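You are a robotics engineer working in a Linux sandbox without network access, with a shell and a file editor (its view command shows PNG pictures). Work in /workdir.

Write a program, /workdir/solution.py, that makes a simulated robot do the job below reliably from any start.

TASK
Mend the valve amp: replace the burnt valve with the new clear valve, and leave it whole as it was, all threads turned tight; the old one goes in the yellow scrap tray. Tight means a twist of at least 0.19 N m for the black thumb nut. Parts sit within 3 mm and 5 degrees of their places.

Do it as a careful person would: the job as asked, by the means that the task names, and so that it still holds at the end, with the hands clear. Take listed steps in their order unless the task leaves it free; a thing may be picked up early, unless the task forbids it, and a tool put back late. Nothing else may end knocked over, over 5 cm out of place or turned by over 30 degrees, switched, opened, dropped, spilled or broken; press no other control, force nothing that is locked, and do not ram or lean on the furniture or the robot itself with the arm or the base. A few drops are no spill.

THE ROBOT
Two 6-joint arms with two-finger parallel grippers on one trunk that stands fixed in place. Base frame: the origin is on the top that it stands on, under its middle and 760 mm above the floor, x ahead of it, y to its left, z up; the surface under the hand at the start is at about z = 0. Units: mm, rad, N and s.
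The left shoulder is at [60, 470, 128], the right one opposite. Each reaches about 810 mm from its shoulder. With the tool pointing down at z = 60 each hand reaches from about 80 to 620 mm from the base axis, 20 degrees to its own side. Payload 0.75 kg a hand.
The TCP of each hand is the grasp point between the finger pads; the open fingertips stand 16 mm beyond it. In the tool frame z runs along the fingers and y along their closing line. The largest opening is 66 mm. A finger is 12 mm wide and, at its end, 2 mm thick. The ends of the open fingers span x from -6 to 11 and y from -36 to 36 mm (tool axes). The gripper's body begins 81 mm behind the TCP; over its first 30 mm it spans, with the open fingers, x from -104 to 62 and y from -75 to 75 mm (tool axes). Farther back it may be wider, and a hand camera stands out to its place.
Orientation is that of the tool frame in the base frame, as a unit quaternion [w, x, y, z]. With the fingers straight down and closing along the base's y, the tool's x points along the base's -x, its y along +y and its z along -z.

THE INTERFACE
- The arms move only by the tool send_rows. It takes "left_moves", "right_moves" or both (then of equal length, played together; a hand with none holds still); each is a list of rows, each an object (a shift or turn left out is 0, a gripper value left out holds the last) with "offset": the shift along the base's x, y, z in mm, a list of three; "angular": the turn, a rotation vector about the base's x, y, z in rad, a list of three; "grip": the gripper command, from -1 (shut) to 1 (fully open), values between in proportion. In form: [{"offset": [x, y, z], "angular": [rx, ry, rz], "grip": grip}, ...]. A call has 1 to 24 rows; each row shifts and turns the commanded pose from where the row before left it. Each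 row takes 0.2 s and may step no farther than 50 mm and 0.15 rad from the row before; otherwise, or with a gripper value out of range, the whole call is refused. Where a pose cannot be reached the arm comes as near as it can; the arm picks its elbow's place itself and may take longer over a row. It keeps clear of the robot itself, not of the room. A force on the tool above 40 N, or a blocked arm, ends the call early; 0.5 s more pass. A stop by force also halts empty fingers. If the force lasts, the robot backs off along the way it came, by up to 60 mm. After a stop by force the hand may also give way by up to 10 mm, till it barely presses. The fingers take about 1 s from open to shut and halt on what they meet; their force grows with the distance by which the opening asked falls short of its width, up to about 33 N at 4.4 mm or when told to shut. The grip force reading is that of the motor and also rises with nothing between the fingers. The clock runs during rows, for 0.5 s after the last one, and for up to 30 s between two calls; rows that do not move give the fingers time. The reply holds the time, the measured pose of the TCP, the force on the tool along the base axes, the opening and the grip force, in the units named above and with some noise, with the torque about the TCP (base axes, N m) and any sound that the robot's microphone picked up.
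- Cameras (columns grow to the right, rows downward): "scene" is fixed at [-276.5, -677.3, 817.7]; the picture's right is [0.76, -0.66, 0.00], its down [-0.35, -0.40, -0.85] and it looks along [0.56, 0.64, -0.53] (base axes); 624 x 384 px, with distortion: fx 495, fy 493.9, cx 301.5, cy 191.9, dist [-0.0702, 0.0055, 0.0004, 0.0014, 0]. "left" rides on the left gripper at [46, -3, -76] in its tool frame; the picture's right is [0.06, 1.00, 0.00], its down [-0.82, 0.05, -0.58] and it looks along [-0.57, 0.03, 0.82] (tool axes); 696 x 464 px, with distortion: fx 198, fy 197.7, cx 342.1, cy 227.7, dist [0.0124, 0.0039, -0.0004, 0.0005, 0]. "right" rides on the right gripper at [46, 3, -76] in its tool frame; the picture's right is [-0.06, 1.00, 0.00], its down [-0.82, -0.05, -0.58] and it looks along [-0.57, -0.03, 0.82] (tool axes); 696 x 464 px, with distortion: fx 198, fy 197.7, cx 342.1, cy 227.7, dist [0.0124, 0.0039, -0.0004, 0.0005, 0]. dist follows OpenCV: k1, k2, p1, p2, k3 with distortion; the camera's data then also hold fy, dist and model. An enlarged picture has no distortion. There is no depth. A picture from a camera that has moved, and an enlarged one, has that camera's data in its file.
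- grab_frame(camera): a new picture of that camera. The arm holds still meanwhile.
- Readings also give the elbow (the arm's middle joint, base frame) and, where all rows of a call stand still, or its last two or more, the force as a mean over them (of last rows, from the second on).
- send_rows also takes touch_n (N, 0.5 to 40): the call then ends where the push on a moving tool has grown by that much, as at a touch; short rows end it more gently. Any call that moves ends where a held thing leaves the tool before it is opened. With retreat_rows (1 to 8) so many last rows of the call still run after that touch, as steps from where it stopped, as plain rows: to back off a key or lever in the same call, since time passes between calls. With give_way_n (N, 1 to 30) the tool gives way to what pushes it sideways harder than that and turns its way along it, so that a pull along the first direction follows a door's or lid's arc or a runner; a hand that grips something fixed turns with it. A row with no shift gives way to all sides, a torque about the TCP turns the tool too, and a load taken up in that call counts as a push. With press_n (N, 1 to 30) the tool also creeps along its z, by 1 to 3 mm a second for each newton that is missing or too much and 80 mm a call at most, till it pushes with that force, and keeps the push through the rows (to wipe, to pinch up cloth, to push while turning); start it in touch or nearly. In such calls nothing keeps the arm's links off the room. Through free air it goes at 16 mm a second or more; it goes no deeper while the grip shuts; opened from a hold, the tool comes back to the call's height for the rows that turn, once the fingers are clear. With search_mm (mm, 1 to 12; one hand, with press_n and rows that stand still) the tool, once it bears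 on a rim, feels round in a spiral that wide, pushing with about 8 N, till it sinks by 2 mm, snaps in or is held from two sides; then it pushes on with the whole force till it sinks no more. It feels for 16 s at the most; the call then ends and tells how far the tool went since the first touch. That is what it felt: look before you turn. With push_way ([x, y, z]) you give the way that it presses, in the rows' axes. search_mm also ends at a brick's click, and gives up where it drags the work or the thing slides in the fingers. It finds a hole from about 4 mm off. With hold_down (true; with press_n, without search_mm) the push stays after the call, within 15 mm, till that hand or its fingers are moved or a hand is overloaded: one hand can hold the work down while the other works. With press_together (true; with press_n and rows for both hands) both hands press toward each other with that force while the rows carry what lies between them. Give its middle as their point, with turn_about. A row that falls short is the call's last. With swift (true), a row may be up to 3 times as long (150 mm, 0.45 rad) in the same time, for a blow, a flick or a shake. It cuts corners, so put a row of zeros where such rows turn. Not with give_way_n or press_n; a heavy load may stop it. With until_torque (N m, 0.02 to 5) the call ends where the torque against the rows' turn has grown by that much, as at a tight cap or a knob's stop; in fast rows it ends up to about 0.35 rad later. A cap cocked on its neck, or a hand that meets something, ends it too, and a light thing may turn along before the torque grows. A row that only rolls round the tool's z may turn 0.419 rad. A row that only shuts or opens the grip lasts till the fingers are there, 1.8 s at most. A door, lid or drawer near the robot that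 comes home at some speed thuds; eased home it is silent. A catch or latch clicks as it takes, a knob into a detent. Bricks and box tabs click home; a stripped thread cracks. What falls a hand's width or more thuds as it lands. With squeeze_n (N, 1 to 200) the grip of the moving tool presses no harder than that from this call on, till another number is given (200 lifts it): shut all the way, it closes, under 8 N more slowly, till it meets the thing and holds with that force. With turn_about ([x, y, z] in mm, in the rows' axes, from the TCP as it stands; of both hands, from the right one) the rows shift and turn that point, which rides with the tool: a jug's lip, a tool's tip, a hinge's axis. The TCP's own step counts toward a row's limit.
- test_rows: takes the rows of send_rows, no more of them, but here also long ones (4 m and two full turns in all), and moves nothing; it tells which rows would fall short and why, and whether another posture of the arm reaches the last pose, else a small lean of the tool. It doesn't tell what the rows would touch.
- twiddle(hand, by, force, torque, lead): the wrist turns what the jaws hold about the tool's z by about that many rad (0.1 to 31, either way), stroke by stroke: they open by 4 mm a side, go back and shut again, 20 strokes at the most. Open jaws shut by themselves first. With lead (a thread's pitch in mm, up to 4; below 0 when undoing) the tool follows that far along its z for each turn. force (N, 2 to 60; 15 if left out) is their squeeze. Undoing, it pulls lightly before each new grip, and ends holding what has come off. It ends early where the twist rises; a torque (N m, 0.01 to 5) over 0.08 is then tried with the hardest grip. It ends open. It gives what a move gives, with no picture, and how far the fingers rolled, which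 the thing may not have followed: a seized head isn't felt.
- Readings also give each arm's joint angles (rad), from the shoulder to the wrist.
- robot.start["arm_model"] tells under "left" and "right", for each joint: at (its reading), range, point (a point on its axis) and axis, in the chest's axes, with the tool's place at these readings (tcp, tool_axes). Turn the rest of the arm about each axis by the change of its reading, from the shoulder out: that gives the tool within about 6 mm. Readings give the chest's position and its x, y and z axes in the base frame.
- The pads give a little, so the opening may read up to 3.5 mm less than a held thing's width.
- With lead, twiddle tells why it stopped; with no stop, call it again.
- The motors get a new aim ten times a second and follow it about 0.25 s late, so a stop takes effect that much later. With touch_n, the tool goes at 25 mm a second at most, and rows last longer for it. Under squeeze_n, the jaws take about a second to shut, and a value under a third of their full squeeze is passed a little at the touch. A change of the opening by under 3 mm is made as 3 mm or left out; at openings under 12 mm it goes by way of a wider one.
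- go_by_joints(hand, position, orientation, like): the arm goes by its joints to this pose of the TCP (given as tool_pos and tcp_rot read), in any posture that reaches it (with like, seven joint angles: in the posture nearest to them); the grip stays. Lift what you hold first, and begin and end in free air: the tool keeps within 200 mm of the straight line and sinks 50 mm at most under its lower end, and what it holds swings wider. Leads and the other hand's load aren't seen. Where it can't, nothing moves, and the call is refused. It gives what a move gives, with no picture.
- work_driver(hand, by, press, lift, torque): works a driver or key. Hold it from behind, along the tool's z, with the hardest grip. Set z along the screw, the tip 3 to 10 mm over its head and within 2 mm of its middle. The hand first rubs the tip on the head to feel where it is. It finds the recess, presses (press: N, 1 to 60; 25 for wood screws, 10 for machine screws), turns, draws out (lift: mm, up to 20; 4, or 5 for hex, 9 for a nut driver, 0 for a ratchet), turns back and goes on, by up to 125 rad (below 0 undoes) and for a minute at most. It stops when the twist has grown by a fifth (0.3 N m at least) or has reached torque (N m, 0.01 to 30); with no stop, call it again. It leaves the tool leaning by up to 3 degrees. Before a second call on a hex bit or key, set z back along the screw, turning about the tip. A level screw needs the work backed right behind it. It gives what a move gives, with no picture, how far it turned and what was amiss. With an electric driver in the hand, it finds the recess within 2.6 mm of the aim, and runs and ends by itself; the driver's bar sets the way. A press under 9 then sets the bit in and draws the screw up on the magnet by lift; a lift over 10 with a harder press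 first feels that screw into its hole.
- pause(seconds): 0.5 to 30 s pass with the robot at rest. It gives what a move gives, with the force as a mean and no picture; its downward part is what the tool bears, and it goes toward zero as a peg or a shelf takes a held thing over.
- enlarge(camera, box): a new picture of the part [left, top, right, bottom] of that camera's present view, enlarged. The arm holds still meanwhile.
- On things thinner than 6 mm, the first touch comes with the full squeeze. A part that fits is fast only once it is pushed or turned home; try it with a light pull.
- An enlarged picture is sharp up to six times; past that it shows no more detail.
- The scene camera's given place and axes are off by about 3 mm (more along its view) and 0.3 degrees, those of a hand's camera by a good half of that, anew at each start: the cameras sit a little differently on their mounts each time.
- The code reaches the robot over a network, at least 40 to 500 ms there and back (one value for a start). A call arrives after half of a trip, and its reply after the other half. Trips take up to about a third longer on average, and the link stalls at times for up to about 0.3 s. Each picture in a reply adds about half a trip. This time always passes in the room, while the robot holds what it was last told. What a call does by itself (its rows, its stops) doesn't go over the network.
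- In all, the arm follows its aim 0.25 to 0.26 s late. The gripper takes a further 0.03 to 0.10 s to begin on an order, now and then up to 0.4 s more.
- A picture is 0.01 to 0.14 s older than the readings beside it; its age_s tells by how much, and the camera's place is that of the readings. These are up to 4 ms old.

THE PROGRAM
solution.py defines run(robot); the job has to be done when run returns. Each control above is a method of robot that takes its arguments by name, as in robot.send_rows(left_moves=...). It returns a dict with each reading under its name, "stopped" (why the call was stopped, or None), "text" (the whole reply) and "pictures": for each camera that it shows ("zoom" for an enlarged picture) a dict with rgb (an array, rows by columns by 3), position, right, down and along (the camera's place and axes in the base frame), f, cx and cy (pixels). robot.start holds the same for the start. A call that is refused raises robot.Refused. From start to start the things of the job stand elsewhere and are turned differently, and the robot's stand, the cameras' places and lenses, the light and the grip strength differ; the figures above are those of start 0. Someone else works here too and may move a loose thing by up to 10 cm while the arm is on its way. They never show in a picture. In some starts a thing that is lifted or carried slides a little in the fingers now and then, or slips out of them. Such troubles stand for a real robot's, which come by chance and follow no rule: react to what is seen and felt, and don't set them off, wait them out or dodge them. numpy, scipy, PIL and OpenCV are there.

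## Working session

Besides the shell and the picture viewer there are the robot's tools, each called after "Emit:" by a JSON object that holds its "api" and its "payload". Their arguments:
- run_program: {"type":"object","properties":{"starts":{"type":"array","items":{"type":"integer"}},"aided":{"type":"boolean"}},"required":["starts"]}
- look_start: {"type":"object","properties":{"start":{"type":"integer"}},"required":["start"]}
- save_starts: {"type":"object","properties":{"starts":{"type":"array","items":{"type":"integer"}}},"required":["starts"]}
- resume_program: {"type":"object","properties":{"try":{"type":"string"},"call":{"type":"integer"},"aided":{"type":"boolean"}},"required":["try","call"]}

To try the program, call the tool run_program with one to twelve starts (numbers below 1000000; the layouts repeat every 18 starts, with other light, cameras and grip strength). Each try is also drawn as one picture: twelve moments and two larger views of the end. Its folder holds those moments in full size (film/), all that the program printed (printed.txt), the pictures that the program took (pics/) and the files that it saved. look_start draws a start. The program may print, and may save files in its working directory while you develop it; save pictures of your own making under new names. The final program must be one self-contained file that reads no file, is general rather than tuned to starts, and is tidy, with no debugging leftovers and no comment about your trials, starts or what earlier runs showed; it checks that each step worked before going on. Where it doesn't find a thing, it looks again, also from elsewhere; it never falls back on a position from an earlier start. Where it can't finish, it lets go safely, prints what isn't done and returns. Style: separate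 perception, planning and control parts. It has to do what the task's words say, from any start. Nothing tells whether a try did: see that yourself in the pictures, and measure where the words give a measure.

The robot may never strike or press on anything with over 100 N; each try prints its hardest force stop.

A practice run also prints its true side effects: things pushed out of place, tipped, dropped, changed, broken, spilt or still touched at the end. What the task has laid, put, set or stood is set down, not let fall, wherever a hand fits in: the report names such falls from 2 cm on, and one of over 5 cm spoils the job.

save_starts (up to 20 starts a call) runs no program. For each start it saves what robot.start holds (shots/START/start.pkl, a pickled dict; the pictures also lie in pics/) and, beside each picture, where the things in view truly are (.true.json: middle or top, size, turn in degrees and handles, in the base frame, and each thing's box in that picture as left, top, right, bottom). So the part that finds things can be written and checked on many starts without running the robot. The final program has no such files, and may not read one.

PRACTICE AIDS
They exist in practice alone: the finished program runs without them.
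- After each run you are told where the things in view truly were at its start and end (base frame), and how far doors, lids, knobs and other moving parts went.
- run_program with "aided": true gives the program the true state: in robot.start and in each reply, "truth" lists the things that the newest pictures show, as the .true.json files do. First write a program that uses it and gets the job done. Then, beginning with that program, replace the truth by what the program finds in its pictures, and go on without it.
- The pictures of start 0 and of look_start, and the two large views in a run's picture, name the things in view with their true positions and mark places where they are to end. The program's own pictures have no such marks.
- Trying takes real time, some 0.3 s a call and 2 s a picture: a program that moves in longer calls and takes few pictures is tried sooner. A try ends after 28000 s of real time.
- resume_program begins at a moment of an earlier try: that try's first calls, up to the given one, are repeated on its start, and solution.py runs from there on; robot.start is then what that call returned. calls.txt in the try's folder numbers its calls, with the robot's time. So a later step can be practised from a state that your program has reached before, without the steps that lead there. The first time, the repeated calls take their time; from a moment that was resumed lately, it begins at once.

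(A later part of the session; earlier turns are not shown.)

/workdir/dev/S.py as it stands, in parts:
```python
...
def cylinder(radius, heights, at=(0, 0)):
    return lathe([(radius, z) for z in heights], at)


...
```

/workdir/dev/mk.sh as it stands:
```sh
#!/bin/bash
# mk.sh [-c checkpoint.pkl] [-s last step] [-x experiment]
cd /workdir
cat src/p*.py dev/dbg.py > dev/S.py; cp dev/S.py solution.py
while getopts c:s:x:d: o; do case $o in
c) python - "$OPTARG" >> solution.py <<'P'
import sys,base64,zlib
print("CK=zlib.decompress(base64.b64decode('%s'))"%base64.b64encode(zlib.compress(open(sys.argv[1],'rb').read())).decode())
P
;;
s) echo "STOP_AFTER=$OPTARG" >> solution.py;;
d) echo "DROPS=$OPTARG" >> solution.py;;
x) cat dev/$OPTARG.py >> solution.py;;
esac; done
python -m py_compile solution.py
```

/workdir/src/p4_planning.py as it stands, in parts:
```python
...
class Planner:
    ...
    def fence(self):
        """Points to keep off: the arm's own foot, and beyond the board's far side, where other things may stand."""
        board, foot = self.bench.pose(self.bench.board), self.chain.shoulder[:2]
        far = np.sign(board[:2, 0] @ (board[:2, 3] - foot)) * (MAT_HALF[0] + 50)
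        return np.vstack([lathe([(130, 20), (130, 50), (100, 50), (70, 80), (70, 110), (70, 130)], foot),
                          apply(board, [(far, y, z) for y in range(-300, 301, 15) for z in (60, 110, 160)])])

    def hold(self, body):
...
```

```bash
cd /workdir && grep -v "lag\|settled" runs/086_start118/log.txt | sed -n '/STEP 7/,$p' | cut -c1-210 | head -90; cat src/p5_control.py
```

```text
== STEP 7 gather what has fallen call 302
- shove
- reach
- travel
#303 13r [23.7 -101.0 -132.5] -0.47 t 437.7 p [266.3 19.5 64.3] J6 -0.380 F [1.1 -1.8 2.2] T [0.05 0.04 -0.05] op 46.2 0.1  
#304 1r [0.0 0.0 0.0] 0.00 g0 t 439.1 p [265.8 20.2 61.4] J6 -0.380 F [-1.0 1.0 1.0] T [0.05 0.05 -0.01] op 0.0 25.3  
#305 look amp:169/0.86 burnt:13/0.23 | hand [-2.4 -133.6 51.7 18.7 1.6 -87.5] corr [-0.1 -0.0 0.4 -0.0 0.2 -0.1]
#306 look amp:27/1.00 burnt:40/0.62 | hand [-2.5 -133.6 51.7 18.7 1.6 -87.6] corr [-0.1 0.1 0.0 -0.0 -0.0 -0.0]
#307 2r [0.7 -8.4 -9.4] -0.00 t 441.4 p [267.6 14.1 50.7] J6 -0.375 F [-2.2 8.5 0.4] T [0.06 0.03 -0.07] op 0.0 25.7  
#308 3r [-1.1 4.3 -20.7] 0.00 t 442.7 p [267.7 13.0 34.1] J6 -0.374 F [0.6 -1.3 1.9] T [0.04 -0.04 -0.02] op 0.0 25.9  
#309 look amp:120/0.78 burnt:36/0.75 | hand [-0.3 -141.1 23.9 17.8 1.1 -87.5] corr [0.3 -0.1 -0.5 -0.1 0.0 0.1]
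#310 2r [1.1 -0.2 12.8] -0.01 t 444.2 p [267.4 14.3 32.1] J6 -0.379 F [2.2 -8.1 -1.1] T [-0.03 -0.02 0.04] op 0.0 25.4  
#311 2r [-1.1 -0.5 3.8] 0.01 t 445.5 p [267.2 14.2 35.4] J6 -0.379 F [2.5 -7.5 0.0] T [0.03 -0.05 -0.01] op 0.0 26.6  
#312 2r [0.4 -0.4 -4.7] 0.00 t 446.6 p [266.9 15.6 36.5] J6 -0.375 F [-1.5 4.9 -0.8] T [0.04 0.07 0.01] op 0.0 26.0  
#313 2r [-0.4 0.3 -8.7] 0.00 t 447.7 p [267.2 15.2 32.1] J6 -0.374 F [-3.5 9.0 0.8] T [-0.06 -0.04 -0.02] op 0.0 26.0  
#314 2r [0.7 -2.1 17.1] -0.00 t 448.8 p [267.1 15.1 34.2] J6 -0.374 F [-0.7 0.4 -3.0] T [-0.02 -0.04 -0.01] op 0.0 26.0  
#315 2r [0.6 -0.7 1.3] -0.00 t 449.9 p [267.5 13.3 38.3] J6 -0.375 F [1.3 -1.4 -1.5] T [0.04 -0.02 0.05] op 0.0 25.9  
#316 2r [-0.4 1.7 -16.2] -0.00 t 451.0 p [268.2 13.5 35.5] J6 -0.375 F [-2.6 6.2 -0.5] T [-0.09 -0.01 -0.03] op 0.0 25.9  
#317 19r [-55.6 -2.8 12.8] 0.00 t 455.5 p [217.5 9.4 41.5] J6 -0.276 F [3.2 -8.8 1.7] T [-0.01 0.02 -0.07] op 0.0 25.7  
#318 6r [2.4 1.7 173.8] 0.01 t 457.4 p [216.1 7.5 209.2] J6 -0.311 F [-0.4 0.3 -2.4] T [0.02 -0.04 0.08] op 0.0 25.9  
#319 1r [0.0 0.0 0.0] 0.00 g66 t 459.1 p [216.4 8.3 216.5] J6 -0.311 F [-2.0 5.0 -4.3] T [-0.04 -0.04 0.02] op 65.7 0.0  
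- spot
#320 look board:64/0.88 amp:125/0.89 new:34/0.76 | hand [-50.9 -144.6 207.0 10.3 -1.7 -87.1] corr [0.6 -0.2 -0.0 0.0 -0.1 0.2]
   not shown burnt 91/0.04
   patches burnt ['[218 0 27]', '[153 23 16]', '[153 -115 16]', '[178 -5 27]']
   not shown burnt 67/0.18
   confirm True [139.9 21.1 20.5 111.0 -5.1 136.7] mid [167.4 18.6 26.3]
   T red valve amp [258.0, 150.0, 88.0] -90.0 0
   T steel valve guard [266.0, 339.0, 18.0] -1.0 0
   T clear valve [240.0, 186.0, 103.0] -90.0 0
   T clear valve [240.0, 114.0, 103.0] -90.0 0
   T burnt valve [171.0, 20.0, 25.0] -95.0 90
- shove
- reach
- travel
#324 10r [11.0 10.1 -157.5] 0.15 t 470.5 p [226.1 19.0 72.3] J6 -0.168 F [1.3 -5.8 10.9] T [0.24 -0.25 -0.01] op 65.3 0.0  
#325 1r [0.0 0.0 0.0] 0.00 g0 t 472.2 p [227.4 20.3 66.8] J6 -0.169 F [1.8 -3.0 0.8] T [0.06 0.00 0.06] op 0.0 24.7  
#326 look amp:152/0.89 burnt:35/0.54 | hand [-40.9 -134.2 56.7 18.2 3.9 -78.4] corr [-0.1 -0.4 -0.2 0.0 -0.1 -0.0]
#327 look amp:27/1.00 burnt:121/0.69 | hand [-41.0 -134.2 56.7 18.2 3.9 -78.4] corr [-0.1 -0.0 0.0 0.0 0.0 -0.0]
#328 2r [0.7 -1.4 -15.9] -0.01 t 474.5 p [225.9 17.1 52.1] J6 -0.182 F [0.7 -1.9 2.5] T [0.07 -0.02 0.05] op 0.0 24.6  
#329 3r [0.3 0.3 -14.3] 0.00 t 475.8 p [225.8 16.3 39.7] J6 -0.182 F [0.2 -1.0 2.0] T [0.03 -0.03 0.04] op 0.0 24.5  
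#330 look amp:103/0.78 burnt:54/0.52 | hand [-42.2 -138.3 29.8 17.7 4.5 -79.1] corr [0.4 0.0 0.0 0.0 -0.1 0.0]
#331 2r [0.9 -3.7 11.1] 0.00 t 477.4 p [226.1 17.3 39.8] J6 -0.178 F [-0.9 2.1 -1.7] T [-0.09 0.02 -0.07] op 0.0 25.1  
#332 19r [-56.9 4.4 3.8] -0.00 t 481.9 p [173.6 21.9 42.0] J6 -0.087 F [1.8 -7.5 -0.6] T [0.05 0.01 -0.05] op 0.0 24.6  
#333 6r [2.3 3.8 169.0] 0.01 t 483.8 p [172.3 21.9 207.3] J6 -0.089 F [0.1 0.8 -2.7] T [-0.07 -0.05 0.00] op 0.0 24.8  
#334 1r [0.0 0.0 0.0] 0.00 g66 t 485.4 p [172.1 22.2 211.6] J6 -0.089 F [-0.8 3.1 -3.1] T [-0.05 -0.06 -0.01] op 66.0 0.1  
- spot
#335 look board:63/0.89 amp:117/0.82 new:40/0.80 | hand [-95.9 -131.1 202.1 13.6 3.4 -79.0] corr [0.2 -0.1 -0.0 0.0 -0.1 -0.0]
   not shown burnt 93/0.10
   patches burnt ['[112 19 16]', '[172 -6 27]', '[122 -106 16]', '[159 24 16]']
   confirm True [96.3 20.1 15.8 121.9 -3.5 129.1] mid [124.5 18.5 17.4]
   T red valve amp [258.0, 150.0, 88.0] -90.0 0
   T steel valve guard [266.0, 339.0, 18.0] -1.0 0
   T clear valve [240.0, 186.0, 103.0] -90.0 0
   T clear valve [240.0, 114.0, 103.0] -90.0 0
   T burnt valve [128.0, 19.0, 18.0] -71.0 86
- reach
- travel
#338 2r [-1.0 0.2 -6.0] -0.00 t 491.2 p [171.9 21.9 211.2] J6 -0.089 F [0.7 -1.0 0.9] T [0.01 -0.04 -0.04] op 66.0 0.1  
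#339 4r [0.0 0.0 0.0] -1.50 t 492.8 p [171.7 22.1 213.2] J6 -1.630 F [-2.3 7.5 -2.4] T [-0.01 -0.05 0.04] op 66.0 0.0  
#340 13r [-27.7 -0.1 -142.0] -0.30 t 495.9 p [144.9 22.3 105.4] J6 -1.524 F [0.9 -1.6 2.8] T [0.04 0.26 -0.08] op 66.0 0.1  {'left hand out of reach, approached as far as the arm can': "row 12 (row 12: the arm 
!! TROUBLE Trouble the hand was held up on its way
- retreat
#341 10r [0.0 0.0 98.3] 0.00 t 498.6 p [144.7 24.1 185.9] J6 -1.635 F [0.5 0.6 -3.3] T [-0.05 -0.05 0.02] op 66.0 0.0  
#342 go_by_joints t 499.5 p [144.8 24.1 182.9] J6 -1.637 F [-0.4 -0.4 1.5] T [0.00 -0.07 0.01] op 66.0 0.0  
- survey
#343 1r [0.0 0.0 0.0] 0.00 g66 t 500.4 p [144.8 24.2 182.5] J6 -1.637 F [0.9 -1.5 2.3] T [0.03 -0.05 0.02] op 66.0 0.1  
- travel
#344 2r [0.1 -2.0 38.0] 0.00 t 501.5 p [143.9 23.0 206.9] J6 -1.663 F [-1.1 1.1 -1.4] T [-0.07 0.00 0.02] op 66.0 0.1  
#345 7r [0.0 0.0 0.0] 2.42 t 503.6 p [143.7 22.6 208.1] J6 0.970 F [-0.4 -1.6 -0.8] T [0.05 0.02 -0.03] op 66.0 0.0  
#346 9r [107.7 137.0 119.3] 0.52 t 506.1 p [254.6 156.5 329.3] J6 0.986 F [-0.9 1.4 -2.4] T [0.00 -0.06 -0.02] op 66.0 0.1  
   calibrate [45.66 -2.80 -74.60 -28.21 -26.46 83.61]
   discover True [263.2 146.5 11.7 0.1 -0.1 -1.2] [-0.2 0.1 0.0 0.0 -0.0 0.1] [0.6 -0.2 -0.2 1.2 -0.9 1.7]
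== STEP 7 gather what has fallen call 347
- reach
- travel
#348 2r [0.9 -2.2 -9.2] -0.00 t 507.7 p [253.8 156.2 329.2] J6 0.988 F [0.0 -2.0 1.1] T [-0.03 -0.06 -0.01] op 66.0 0.0  
#349 7r [0.0 0.0 0.0] -2.62 t 509.7 p [254.2 156.6 328.3] J6 -1.623 F [-2.6 3.1 -2.8] T [-0.04 0.01 0.06] op 66.0 0.0  
#350 15r [-110.0 -132.8 -259.4] -0.56 t 513.1 p [145.3 22.7 110.1] J6 -1.531 F [1.2 -1.2 1.4] T [0.06 0.02 -0.03] op 66.0 0.0  {'left hand out of reach, approached as far as the arm can': "row 13 (row 13: the a
!! TROUBLE Trouble the hand was held up on its way
- retreat
#351 10r [0.0 0.0 93.7] 0.00 t 515.8 p [145.1 25.6 188.0] J6 -1.642 F [1.0 0.8 -2.3] T [-0.08 -0.04 0.02] op 66.0 0.1  
#352 go_by_joints t 516.7 p [144.9 25.4 185.1] J6 -1.644 F [0.5 -0.9 1.2] T [0.02 -0.05 0.01] op 66.0 0.0  
- survey
#353 1r [0.0 0.0 0.0] 0.00 g66 t 517.6 p [144.9 25.4 184.8] J6 -1.644 F [0.8 -1.6 2.3] T [0.05 -0.03 0.00] op 66.0 0.0  
- travel
#354 2r [-1.1 -1.7 31.6] -0.00 t 518.7 p [144.1 24.7 203.2] J6 -1.663 F [1.3 2.4 -2.6] T [-0.07 0.00 0.03] op 66.0 0.1  
#355 7r [0.0 0.0 0.0] 2.42 t 520.8 p [143.7 24.1 204.5] J6 0.976 F [0.3 -1.7 -0.9] T [0.08 0.02 -0.02] op 66.0 0.0  
#356 9r [107.6 135.0 122.1] 0.53 t 523.3 p [250.9 153.7 328.2] J6 0.995 F [0.2 0.2 -1.8] T [0.03 -0.05 -0.03] op 66.0 0.0  
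   calibrate [45.66 -2.81 -74.59 -28.21 -26.45 83.61]


# ======================================================================================
# Control
# ======================================================================================

class Friction:
    """Learns how far each joint comes to rest off its order: its sag, plus its play in the way that it last went."""

    PLAY = np.array([4.5, 11.0, 9.0, 2.5, 2.5, 3.0]) * 1e-3
    SCATTER = np.array([2.0, 3.0, 3.0, 1.5, 1.5, 1.5]) * 1e-3
    CHANGE = np.array([0.005, 0.04, 0.03, 0.005, 0.02, 0.005])
    BOUNDS = (-0.035, 0.0), (0.025, 0.02)

    def __init__(self):
        self.state = np.column_stack([np.zeros(6), self.PLAY])
        self.cov = np.array([np.diag([0.015, 0.3 * play]) ** 2 for play in self.PLAY])

    def lag(self, way):
        return self.state[:, 0] + way * self.state[:, 1]

    def explains(self, lag, way):
        return lag is not None and abs(lag - self.lag(way)).max() < 0.06

    def learn(self, lag, way, distance):
        for joint, (state, cov) in enumerate(zip(self.state, self.cov)):
            cov += np.diag([7e-4 + self.CHANGE[joint] * distance, self.PLAY[joint] * (0.02 + 0.2 * distance)]) ** 2
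            if way[joint]:
                row = np.array([1, way[joint]])
                gain = cov @ row / (row @ cov @ row + self.SCATTER[joint] ** 2)
                state[:] = np.clip(state + gain * (lag[joint] - row @ state), *self.BOUNDS)
                cov -= np.outer(gain, row @ cov)


class Arm:
    """Moves one hand to true poses, by way of the bench's estimate of the reading errors.

    The big joints stick and slip, so the last millimetres are made sideways by the wrist alone,
    and up and down by the shoulder alone.
    """

    SHOULDER, WRIST = [1], [3, 4, 5]
    STIFFNESS = np.array([120, 250, 260, np.inf, np.inf, np.inf])
    WRIST_RANGE = 2.85
    CONTACT = 18.0

    def __init__(self, robot, side):
        self.robot, self.side, self.chain = robot, side, Chain(robot.start, side)
        self.command = self.read_pose(robot.start)
        self.whole = Picture(robot.start["pictures"][side])
        self.bench = Bench(self.chain, inverse(self.command) @ self.whole.pose)
        self.friction, self.trim, self.shut = Friction(), np.zeros(6), False
        self.take(robot.start)
        self.bench.calibrate(self.whole)

    def read_pose(self, reply):
        return quaternion_frame(reply[self.side + "_tcp_rot"], reply[self.side + "_tool_pos"])

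    def take(self, reply):
        rough = np.array(reply[self.side + "_joint angles"])[self.chain.live]
        joints = self.chain.solve(self.read_pose(reply), rough)
        self.reply, self.opening = reply, reply[self.side + "_opening"]
        self.bench.follow(rough if joints is None else joints, self.opening)

    @property
    def joints(self):
        return self.bench.joints

    @property
    def pose(self):
        return self.bench.pose(self.bench.hand)

    @property
    def twist(self):
        """The torque against a roll that tightens, friction included."""
        return -self.command[:3, 2] @ self.reply[self.side + "_torque"]

    @property
    def push(self):
        return self.reply[self.side + "_wrist_force"][2]

    def heard(self, sound):
        return sound in str(self.reply.get("heard", ""))

    def call(self, control, **arguments):
        try:
            return getattr(self.robot, control)(**arguments)
        except self.robot.Refused as refusal:
            raise Trouble(f"the robot refused a call ({refusal})") from refusal

    def sync(self):
        """Orders the present pose outright, so that the order is known exactly. Needs free air."""
        pose, posture = self.chain.forward(self.joints)[0], list(self.reply[self.side + "_joint angles"])
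        self.take(self.call("go_by_joints", hand=self.side, position=pose[:3, 3].tolist(),
                            orientation=quaternion_of(pose).tolist(), like=posture))
        self.command = pose

    def lag(self):
        orders = self.chain.solve(self.command, self.joints)
        return None if orders is None else orders - self.joints

    def rows_to(self, orders, least=1):
        rows, last = [], self.command
        for joints in orders:
            pose = self.chain.forward(joints)[0]
            step, last = gap(last, pose), pose
            count = int(np.ceil(max(norm(step[:3]) / 48, norm(step[3:]) / 0.145, least)))
            rows += [{"offset": (step[:3] / count).tolist(), "angular": (step[3:] / count).tolist()}] * count
        return rows

    def send(self, rows, **options):
        """Plays the rows; True if they ran to their end."""
        for first in range(0, len(rows), 24):
            batch = rows[first:first + 24]
            self.take(self.call("send_rows", **{self.side + "_moves": batch}, **options))
            if self.reply["stopped"]:
                self.command = self.read_pose(self.reply)
                return False
            for row in batch:
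                self.command = moved(self.command, np.r_[row.get("offset", (0, 0, 0)), row.get("angular", (0, 0, 0))])
        return True

    def drive(self, path, free=True):
        """Goes through these joint readings. A free move must meet nothing; its miss teaches the joints' friction."""
        before, anchor, way, orders = self.joints, self.joints, np.zeros(6), []
        for joints in path:
            if not self.chain.allows(joints):
                raise Trouble("a pose is out of the arm's reach")
            going = abs(joints - anchor) > 8e-4
            way, anchor = np.where(going, np.sign(joints - anchor), way), np.where(going, joints, anchor)
            orders.append(joints + self.friction.lag(way))
        self.trim = np.zeros(6)
        arrived = self.send(self.rows_to(orders, 2 / len(orders)))
        if free:
            if not arrived or self.push > self.CONTACT or not self.friction.explains(self.lag(), way):
                raise Trouble("the hand was held up on its way")
            self.friction.learn(self.lag(), way, norm((self.joints - before)[:3]))

    def joints_for(self, pose, near=None):
        joints = self.bench.joints_for(pose, self.joints if near is None else near)
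        if joints is None:
            raise Trouble("a pose is out of the arm's reach")
        return joints

    def follow(self, poses, free=True):
        path = [self.joints]
        for pose in poses:
            path.append(self.joints_for(pose, path[-1]))
        self.drive(path[1:], free)

    def glide(self, goal, step, free=True):
        """Goes straight to the goal, by this many mm a row."""
        start = self.pose
        way = gap(start, goal)
        count = int(np.ceil(max(norm(way[:3]) / step, norm(way[3:]) / 0.1, 1)))
        self.follow([moved(start, way * k / count) for k in range(1, count + 1)], free)

    def fine_steps(self, goal, tip):
        """The turns of shoulder and of wrist that bring a tool point to its place, and how far each moves it."""
        pose, twists = self.chain.forward(self.joints)
        twists[:3] += np.cross(twists[3:].T, apply(pose, tip)).T
        task, used = twists[[0, 1, 2, 5]] * np.c_[[1, 1, 1, 60]], self.SHOULDER + self.WRIST
        step = np.zeros(6)
        step[used] = np.linalg.solve(task[:, used], task @ (self.joints_for(goal) - self.joints))
        shoulder = step * np.isin(range(6), self.SHOULDER)
        return shoulder, norm(task @ shoulder), step - shoulder, norm(task @ (step - shoulder))

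    def settle(self, goal, tolerance, tip=(0, 0, 0), above=0.0):
        """Brings a tool point to its place at the goal, or so far above it that the shoulder alone takes it there."""
        shoulder, _, _, _ = self.fine_steps(goal, tip)
        lift = self.fine_steps(raised(goal, above), tip)[0] - shoulder
        for _ in range(3):
            shoulder, _, wrist, _ = self.fine_steps(goal, tip)
            rest = self.joints_for(goal) - self.joints - shoulder - wrist
            if norm(rest[[0, 2]]) < 0.009:
                break
            self.drive([self.joints + shoulder + wrist + rest + lift])
        for _ in range(5):
            shoulder, _, wrist, beside = self.fine_steps(goal, tip)
            high = abs(self.pose[2, 3] - goal[2, 3] - above) > 1 + above / 5
            if beside < tolerance and not high:
                break
            self.drive([self.joints + wrist + high * (shoulder + lift)])

    def sink(self, depth):
        """Lowers the hand slowly by the shoulder alone."""
        shoulder = self.fine_steps(raised(self.pose, -depth), (0, 0, 0))[0]
        shares = np.linspace(0, 1, 2 + int(depth / 1.5))[1:]
        self.drive([self.joints + shoulder * share for share in shares], free=False)

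    def bear(self, line, force):
        """Pushes down with this force (pulls up with a negative one) while keeping to the line of a pose."""
        joints = self.joints_for(raised(line, self.pose[2, 3] - line[2, 3]))
        self.trim = (self.trim + 0.8 * (joints - self.joints)) if force else np.zeros(6)
        give = self.chain.torques(joints, -force * UP) / self.STIFFNESS
        return self.send(self.rows_to([joints + self.friction.lag(0) + self.trim + give], 2))

    def relax(self):
        """Takes all push off the hand where it is."""
        return self.bear(self.pose, 0)

    def rise(self, height, **options):
        """Shifts straight up, or down, by plain rows, which need no exact knowledge of the order."""
        count = int(np.ceil(abs(height) / 10))
        return self.send([{"offset": [0.0, 0.0, float(height / count)]}] * count, **options) if count else True

    def roll(self, angle, step=0.41, **options):
        """Rolls about the tool's axis, positive to tighten."""
        count = int(np.ceil(abs(angle) / step))
        return self.send([{"angular": (self.command[:3, 2] * angle / count).tolist()}] * count, **options)

    def roll_to(self, wrist, **options):
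        return abs(self.joints[5] - wrist) < 0.02 or self.roll(self.joints[5] - wrist, **options)

    def grip(self, opening, **options):
        self.shut = opening == 0
        return self.send([{"grip": float(np.clip(opening / 33 - 1, -1, 1))}], **options)

    def picture(self):
        self.whole = Picture(self.call("grab_frame", camera=self.side)["pictures"][self.side])
        return self.whole

    def close_up(self, point, zoom=3.0):
        """An enlarged picture round a point of the view, of which a whole picture has just been taken."""
        half = self.whole.size / zoom / 2
        pixel = self.whole.project(apply(inverse(self.bench.pose(self.bench.camera)), point))
        centre = np.clip(pixel, half, self.whole.size - half)
        box = [int(v) for v in (*(centre - half), *(centre + half))]
        picture = Picture(self.call("enlarge", camera=self.side, box=box)["pictures"]["zoom"])
        picture.lens = frame(self.whole.pose[:3, :3].T @ picture.pose[:3, :3])
        return picture
```

View /workdir/runs/086_start118/film.png

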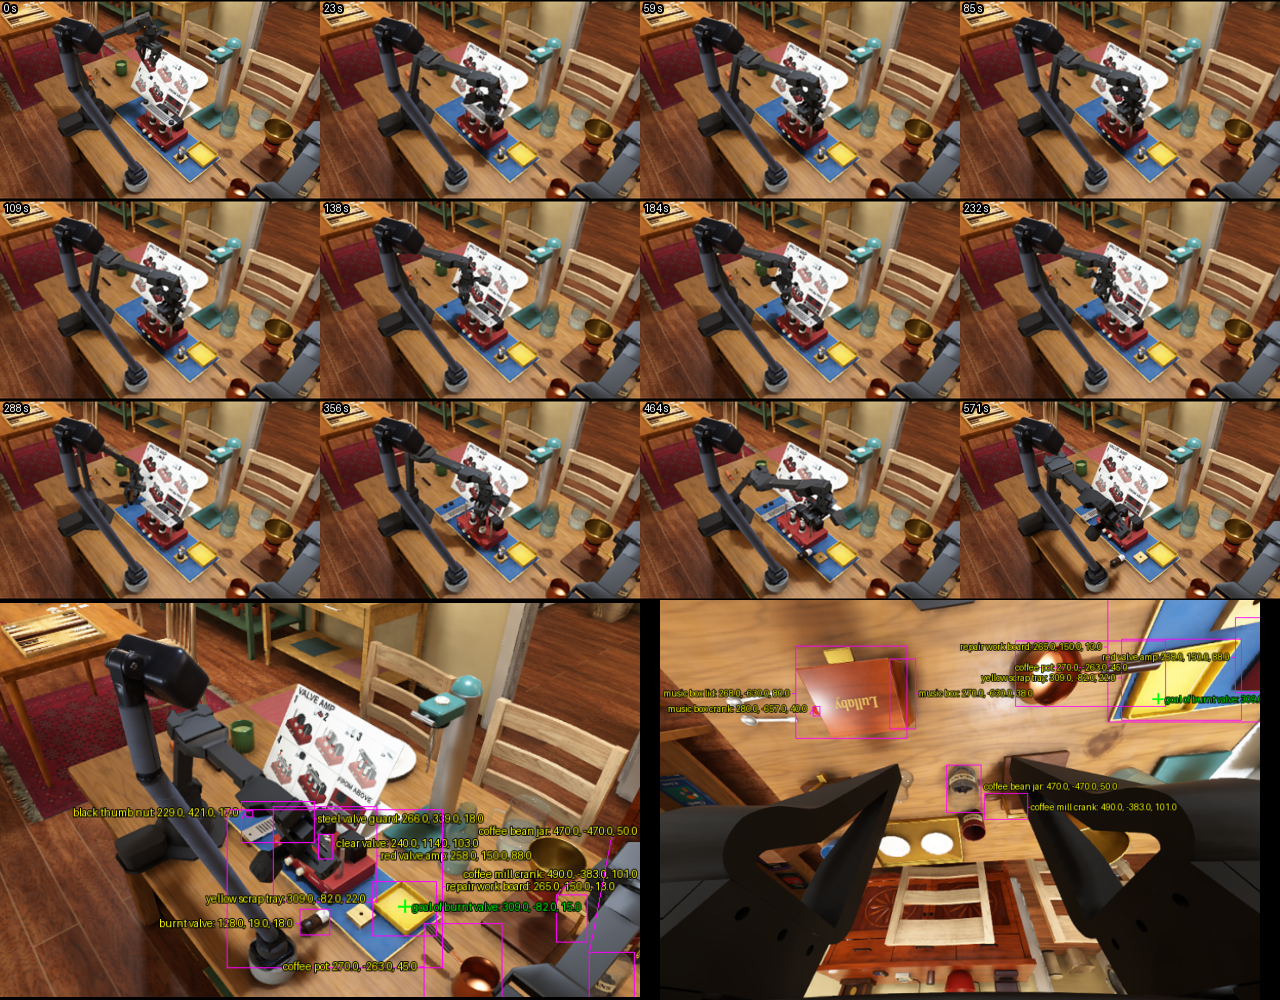

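```bash
cd /workdir && grep "out of reach" runs/086_start118/log.txt | cut -c130-700 | head -3; grep -l "out of reach" runs/*/log.txt | tr '\n' ' '; ls runs/086_start118/film | head -20
```

```text
t hand out of reach, approached as far as the arm can': "row 12 (row 12: the arm would meet the robot's body; short by 10.0 mm and 0.0 rad)"}
left hand out of reach, approached as far as the arm can': "row 13 (row 13: the arm would meet the robot's body; short by 3.0 mm and 0.0 rad)"}
left hand out of reach, approached as far as the arm can': "row 14 (row 14: the arm would meet the robot's body; short by 9.0 mm and 0.0 rad)"}
runs/013_start0/log.txt runs/036_start102/log.txt runs/041_start115/log.txt runs/046_start115/log.txt runs/047_start103/log.txt runs/057_start107/log.txt runs/057_start108/log.txt runs/060_start105/log.txt runs/061_start107/log.txt runs/085_start118/log.txt runs/086_start118/log.txt 00_0s.png
01_23s.png
02_59s.png
03_85s.png
04_109s.png
05_138s.png
06_184s.png
07_232s.png
08_288s.png
09_356s.png
10_464s.png
11_571s.png
```

View /workdir/runs/086_start118/film/11_571s.png

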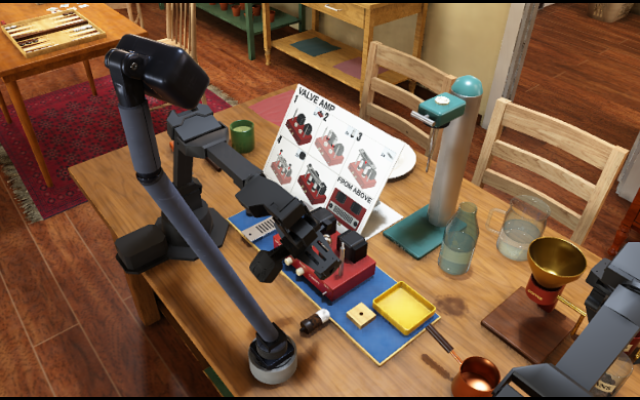

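```bash
cd /workdir && grep "out of reach" runs/*/log.txt | sed 's/F \[.*op / /; s/{.left hand out of reach, approached as far as the arm can.//' | cut -c1-260 | awk -F: '{c[$1]++; if(c[$1]<=3) print}'; sed -n 1,166p src/p1_geometry.py
```

```text
runs/013_start0/log.txt:#175 send_rows {'left_moves': '8 rows sum [0. 0. 0.] g None'} t 551.8 p [238.4, 60.8, 225.3]  23.2 18.2   : 'row 3 (row 3: joint 6 at its end (1 is at the shoulder); short by 1.0 mm and 0.209 rad)'}
runs/013_start0/log.txt:#178 send_rows {'left_moves': '3 rows sum [0. 0. 0.] g None'} t 557.5 p [237.6, 60.6, 223.0]  23.2 18.8   : 'row 1 (row 1: joint 6 at its end (1 is at the shoulder); short by 1.0 mm and 0.401 rad)'}
runs/036_start102/log.txt:#308 8r [0.0 0.0 71.7] 0.00 t 425.4 p [268.1 64.4 169.7] J6 -0.623  62.8 0.0  : 'row 5 (row 5: joint 5 at its end (1 is at the shoulder); short by 8.0 mm and 0.0 rad)'}
runs/041_start115/log.txt:#343 8r [0.0 0.0 77.4] 0.00 t 550.7 p [220.1 24.7 151.0] J6 -0.309  61.6 0.1  : 'row 4 (row 4: joint 5 at its end (1 is at the shoulder); short by 11.0 mm and 0.0 rad)'}
runs/046_start115/log.txt:#13 4r [0.0 0.0 0.0] 1.43 t 16.5 p [195.9 59.5 299.5] J6 3.051  40.0 0.0  : 'row 3 (row 3: joint 6 at its end (1 is at the shoulder); short by 2.0 mm and 0.244 rad)'}
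runs/047_start103/log.txt:#108 10r [0.0 0.0 95.9] 0.00 t 146.3 p [237.6 -9.2 191.9] J6 -1.962  66.0 0.0  : 'row 8 (row 8: joint 5 at its end (1 is at the shoulder); short by 10.0 mm and 0.0 rad)', 'stops so far': '1, the hardest at 40 N'}
runs/047_start103/log.txt:#151 14r [0.0 0.0 139.3] 0.00 t 196.9 p [246.6 4.9 191.7] J6 -1.957  16.1 0.0  : 'row 13 (row 13: joint 5 at its end (1 is at the shoulder); short by 7.0 mm and 0.0 rad)', 'stops so far': '8, the hardest at 48 N'}
runs/047_start103/log.txt:#215 17r [0.0 0.0 161.2] 0.00 t 268.9 p [249.5 8.2 127.4] J6 -2.297  27.6 0.0  : 'row 9 (row 9: joint 5 at its end (1 is at the shoulder); short by 8.0 mm and 0.0 rad)', 'stops so far': '12, the hardest at 48 N'}
runs/057_start107/log.txt:#281 6r [0.0 0.0 56.6] 0.00 t 499.4 p [301.2 -73.5 243.9] J6 0.003  27.3 33.3  : 'row 5 (row 5: the arm is stretched; short by 9.0 mm and 0.0 rad)'}
runs/057_start107/log.txt:#291 7r [0.0 0.0 61.5] 0.00 t 517.1 p [307.5 -66.1 247.3] J6 -0.002  27.3 32.8  : 'row 6 (row 6: the arm is stretched; short by 5.0 mm and 0.0 rad)'}
runs/057_start107/log.txt:#311 7r [0.0 0.0 61.5] 0.00 t 552.6 p [305.2 -61.4 258.4] J6 0.002  27.3 32.8  : 'row 7 (row 7: the arm is stretched; short by 4.0 mm and 0.0 rad)'}
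runs/057_start108/log.txt:#433 15r [-135.9 196.4 -282.8] -1.00 t 572.4 p [106.5 351.5 81.3] J6 0.091  65.8 0.1  : "row 15 (row 15: the arm would meet the robot's body; short by 25.0 mm and 0.0 rad)"}
runs/057_start108/log.txt:#437 6r [-1.0 8.2 -40.4] 0.03 t 575.2 p [107.0 351.6 78.8] J6 0.091  39.7 0.1  : "row 1 (row 1: the arm would meet the robot's body; short by 6.0 mm and 0.0 rad)"}
runs/057_start108/log.txt:#438 10r [-2.9 9.8 -31.8] 0.01 t 576.8 p [107.5 351.3 77.0] J6 0.091  39.7 0.0  : "row 5 (row 5: the arm would meet the robot's body; short by 5.0 mm and 0.0 rad)"}
runs/060_start105/log.txt:#349 7r [0.0 0.0 61.2] 0.00 t 457.3 p [297.8 -73.8 255.9] J6 0.077  27.3 33.3  : 'row 7 (row 7: the arm is stretched; short by 10.0 mm and 0.0 rad)'}
runs/060_start105/log.txt:#359 7r [0.0 0.0 63.1] 0.00 t 472.5 p [298.9 -77.5 251.5] J6 0.080  27.3 32.9  : 'row 6 (row 6: the arm is stretched; short by 10.0 mm and 0.0 rad)'}
runs/060_start105/log.txt:#369 7r [0.0 0.0 61.4] 0.00 t 487.5 p [296.8 -78.0 253.4] J6 0.084  27.3 33.2  : 'row 6 (row 6: the arm is stretched; short by 8.0 mm and 0.0 rad)'}
runs/061_start107/log.txt:#302 6r [0.0 0.0 53.1] 0.00 t 549.7 p [300.4 -73.4 246.3] J6 0.000  27.4 32.5  : 'row 5 (row 5: the arm is stretched; short by 7.0 mm and 0.0 rad)'}
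runs/085_start118/log.txt:#413 6r [0.0 0.0 50.9] 0.00 t 644.6 p [319.1 -96.8 175.8] J6 -0.037  45.9 0.1  : 'row 4 (row 4: the arm is stretched; short by 7.0 mm and 0.0 rad)'}
runs/085_start118/log.txt:#432 8r [0.0 0.0 77.9] 0.00 t 673.0 p [235.4 24.9 205.5] J6 -1.587  46.5 0.1  : 'row 8 (row 8: joint 5 at its end (1 is at the shoulder); short by 7.0 mm and 0.0 rad)'}
runs/086_start118/log.txt:#340 13r [-27.7 -0.1 -142.0] -0.30 t 495.9 p [144.9 22.3 105.4] J6 -1.524  66.0 0.1  : "row 12 (row 12: the arm would meet the robot's body; short by 10.0 mm and 0.0 rad)"}
runs/086_start118/log.txt:#350 15r [-110.0 -132.8 -259.4] -0.56 t 513.1 p [145.3 22.7 110.1] J6 -1.531  66.0 0.0  : "row 13 (row 13: the arm would meet the robot's body; short by 3.0 mm and 0.0 rad)"}
runs/086_start118/log.txt:#360 15r [-104.9 -130.6 -258.2] -0.56 t 530.5 p [145.9 27.0 98.9] J6 -1.515  66.0 0.0  : "row 14 (row 14: the arm would meet the robot's body; short by 9.0 mm and 0.0 rad)"}
"""Mend the valve amp: guard off, burnt valve to the scrap tray, new valve in, guard and nuts back.

Units are mm, rad, N and s. Poses are 4 x 4 matrices, twists are (shift, turn) six-vectors.
"""
from contextlib import suppress

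import cv2
import numpy as np
from numpy.linalg import norm
from scipy.ndimage import gaussian_filter1d, value_indices
from scipy.spatial import ConvexHull, cKDTree
from scipy.spatial.transform import Rotation

DEG = np.pi / 180
UP = np.array([0.0, 0.0, 1.0])


class Trouble(Exception):
    """A step did not work."""


# ======================================================================================
# Geometry
# ======================================================================================

def rot(vector):
    return cv2.Rodrigues(np.array(vector, float))[0]


def rotvec(matrix):
    return Rotation.from_matrix(matrix).as_rotvec()


def frame(rotation=None, origin=(0, 0, 0)):
    pose = np.eye(4)
    pose[:3, 3] = origin
    if rotation is not None:
        pose[:3, :3] = rotation
    return pose


def quaternion_frame(quaternion, origin):
    return frame(Rotation.from_quat(np.roll(quaternion, -1)).as_matrix(), origin)


def quaternion_of(pose):
    return np.roll(Rotation.from_matrix(pose[:3, :3]).as_quat(), 1)


def axes_frame(axes, origin):
    return frame(Rotation.from_matrix(np.array(axes, float).T).as_matrix(), origin)


def shift(x=0.0, y=0.0, z=0.0):
    return frame(None, (x, y, z))


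def upright(origin, yaw=0.0):
    return frame(rot((0, 0, yaw)), origin)


def small(twist):
    return frame(rot(twist[3:]), twist[:3])


def inverse(pose):
    return frame(pose[:3, :3].T, -pose[:3, :3].T @ pose[:3, 3])


def apply(pose, points):
    return np.asarray(points, float) @ pose[:3, :3].T + pose[:3, 3]


def gap(start, goal):
    """The shift and turn, in base axes, that lead from one pose to another."""
    return np.r_[goal[:3, 3] - start[:3, 3], rotvec(goal[:3, :3] @ start[:3, :3].T)]


def moved(pose, twist):
    return frame(rot(twist[3:]) @ pose[:3, :3], pose[:3, 3] + twist[:3])


def twist_map(pose):
    """Maps a twist in a frame's own axes to the same motion about the base's origin."""
    result = np.zeros((6, 6))
    result[:3, :3] = result[3:, 3:] = pose[:3, :3]
    result[:3, 3:] = np.cross(pose[:3, 3], pose[:3, :3].T).T
    return result


def yaw_of(pose):
    """The heading that lies square to the frame's y axis."""
    return np.arctan2(-pose[0, 1], pose[1, 1])


def tilt_of(pose):
    return np.arccos(min(abs(pose[2, 2]), 1.0))


def raised(pose, height):
    return shift(z=height) @ pose


def heading_way(yaw):
    return np.array([np.cos(yaw), np.sin(yaw), 0.0])


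def spread(sideways, height, tilt=0.0, yaw=0.0):
    """The standard deviations of a pose, given in mm and degrees."""
    return np.array([sideways, sideways, height, tilt * DEG, tilt * DEG, yaw * DEG])


def wrap(angle, period=2 * np.pi):
    return (angle + period / 2) % period - period / 2


def pointing_down(point, yaw, lean=0.0):
    """A tool pose with the camera behind the fingers, which lean forward along the heading."""
    return frame(rot((0, 0, yaw)) @ rot((0, np.pi - lean, 0)), point)


class Chain:
    """The kinematics of one arm, from the robot's own description of it."""

    def __init__(self, start, side):
        model = start["arm_model"][side]
        chest = axes_frame(start["chest axes"], start["chest position"])
        self.live = [i for i, axis in enumerate(model["axis"]) if norm(axis) > 0.5]
        self.zero = np.array(model["at"])[self.live]
        self.limits = np.array(model["range"])[self.live]
        self.points = apply(chest, np.array(model["point"])[self.live])
        axes = np.array(model["axis"])[self.live] @ chest[:3, :3].T
        self.axes = axes / norm(axes, axis=1, keepdims=True)
        self.tool = chest @ axes_frame(model["tool_axes"], model["tcp"])
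        self.shoulder = self.points[1]

    def forward(self, joints):
        """The tool's pose, and each joint's twist about the base's origin as a column."""
        pose, axes, points = np.eye(4), [], []
        for axis, point, angle in zip(self.axes, self.points, joints - self.zero):
            axes.append(pose[:3, :3] @ axis)
            points.append(apply(pose, point))
            turn = rot(axis * angle)
            pose = pose @ frame(turn, point - turn @ point)
        return pose @ self.tool, np.hstack([np.cross(points, axes), axes]).T

    def solve(self, goal, joints):
        """The joint angles next to the given ones that reach the goal, or None."""
        for _ in range(25):
            pose, twists = self.forward(joints)
            error = gap(pose, goal)
            if norm(error[:3]) < 0.01 and norm(error[3:]) < 5e-5:
                return joints
            twists[:3] += np.cross(twists[3:].T, pose[:3, 3]).T
            step = np.linalg.lstsq(twists, error, rcond=None)[0]
            joints = joints + step * min(1.0, 0.4 / norm(step))
        return None

    def torques(self, joints, force):
        """The joint torques (N m) with which the tool exerts this force."""
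        pose, twists = self.forward(joints)
        return (twists[:3].T + np.cross(twists[3:].T, pose[:3, 3])) @ force / 1000

    def allows(self, joints, margin=0.05):
        return joints is not None and bool(np.all((joints > self.limits[:, 0] + margin)
                                                  & (joints < self.limits[:, 1] - margin)))
```

View /workdir/start0/pics/000_scene.png

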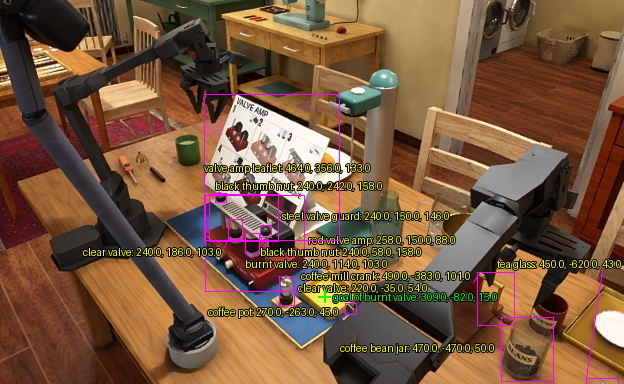

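```bash
cd /workdir && python - <<'P'
s=open('src/p4_planning.py').read()
old='''        """Points to keep off: the arm's own foot, and beyond the board's far side, where other things may stand."""
'''
new='''        """Points to keep off: the arm's foot, the trunk, and beyond the board's far side, where things may stand."""
'''
assert old in s; s=s.replace(old,new)
old='''(70, 110), (70, 130)], foot),
'''
new='''(70, 110), (70, 130)], foot),
                          cylinder(75, range(0, 301, 20)),
'''
assert old in s; s=s.replace(old,new)
open('src/p4_planning.py','w').write(s)
P
ls runs/086_start118/ck*; bash dev/mk.sh -c runs/086_start118/ck347.pkl -s 7
```

```text
runs/086_start118/ck253.pkl
runs/086_start118/ck256.pkl
runs/086_start118/ck302.pkl
runs/086_start118/ck347.pkl
runs/086_start118/ck357.pkl
runs/086_start118/ck367.pkl
runs/086_start118/ck377.pkl
```

Emit:
{"api": "resume_program", "payload": {"try": "086_start118", "call": 347, "aided": true}}

```text
start 118: the program ran to its end; ended at 965 s after 236 calls; force stops 0; side effects: none; picture: runs/087_start118/film.png
truly, at the start (base frame, mm): red valve amp middle [258.0, 150.0, 88.0], turned -90.0 degrees; steel valve guard middle [240.0, 150.0, 146.0], turned -90.0 degrees; clear valve middle [240.0, 186.0, 103.0], turned -90.0 degrees; clear valve middle [220.0, -35.0, 54.0], turned -90.0 degrees; black thumb nut middle [240.0, 242.0, 158.0], turned -90.0 degrees; black thumb nut middle [240.0, 58.0, 158.0], turned -90.0 degrees; burnt valve middle [240.0, 114.0, 103.0], turned -90.0 degrees; amp scrap top [309.0, -82.0, 15.0], turned -90.0 degrees; music box lid middle [268.0, -630.0, 80.0], turned to -0.0 degrees (shut 0.0, open 100.0); coffee mill crank middle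 [490.0, -383.0, 101.0], turned to 0.0 degrees (shut 0.0, open 360.0); valve amp leaflet middle [464.0, 356.0, 133.0], turned -90.0 degrees; soda stand head middle [530.0, 70.0, 385.0], slid to 0.0 (shut 0.0, open 150.0); soda siphon stand gas button middle [530.0, 70.0, 411.0], slid to -0.0 (shut 0.0, open 6.0); coffee bean jar middle [470.0, -470.0, 50.0], turned -90.0 degrees; music box crank middle [280.0, -657.0, 40.0], turned to 0.0 degrees (shut 0.0, open 360.0); music box middle [270.0, -630.0, 38.0], turned -90.0 degrees
truly, at the end (base frame, mm): red valve amp middle [258.0, 150.0, 88.0], turned -90.0 degrees; steel valve guard middle [266.0, 339.0, 18.0], turned -1.0 degrees; clear valve middle [240.0, 186.0, 103.0], turned -90.0 degrees; clear valve middle [240.0, 114.0, 103.0], turned -90.0 degrees; black thumb nut middle [269.0, 419.0, 17.0], turned -156.0 degrees; black thumb nut middle [229.0, 421.0, 17.0], turned -97.0 degrees; burnt valve middle [21.0, 59.0, 15.0], turned -116.0 degrees; amp scrap top [309.0, -82.0, 15.0], turned -90.0 degrees; music box lid middle [268.0, -630.0, 80.0], turned to -0.0 degrees (shut 0.0, open 100.0); soda stand head middle [530.0, 70.0, 385.0], slid to 0.0 (shut 0.0, open 150.0); soda siphon stand gas button middle [530.0, 70.0, 411.0], slid to -0.0 (shut 0.0, open 6.0); coffee mill crank middle [490.0, -383.0, 101.0], turned to 0.0 degrees (shut 0.0, open 360.0); repair work board middle [265.0, 150.0, 13.0], turned -90.0 degrees; coffee bean jar middle [470.0, -470.0, 50.0], turned -90.0 degrees; music box crank middle [280.0, -657.0, 40.0], turned to 0.0 degrees (shut 0.0, open 360.0); music box middle [270.0, -630.0, 38.0], turned -90.0 degrees
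truly, parts that move: music box lid turns from 0 (shut) to 100 (open) degrees: -0 at the start, -0 to -0 on the way, -0 at the end; coffee mill crank turns from 0 (shut) to 360 (open) degrees: 0 at the start, 0 to 0 on the way, 0 at the end; soda stand head slides from 0 (shut) to 150 (open) mm: 0 at the start, 0 to 0 on the way, 0 at the end; soda siphon stand gas button slides from 0 (shut) to 6 (open) mm: -0 at the start, -0 to -0 on the way, -0 at the end; music box crank turns from 0 (shut) to 360 (open) degrees: 0 at the start, 0 to 0 on the way, 0 at the end
Trouble: the burnt valve is nowhere to be seen.
Trouble: the burnt valve is not where it should be.
Trouble: the burnt valve is not where it should be.
Trouble: the hand was held up on its way.
Trouble: the hand was held up on its way.
Not done: gather what has fallen; put the guard back; screw the first thumb nut tight; screw the second thumb nut tight; take the hand away.
```

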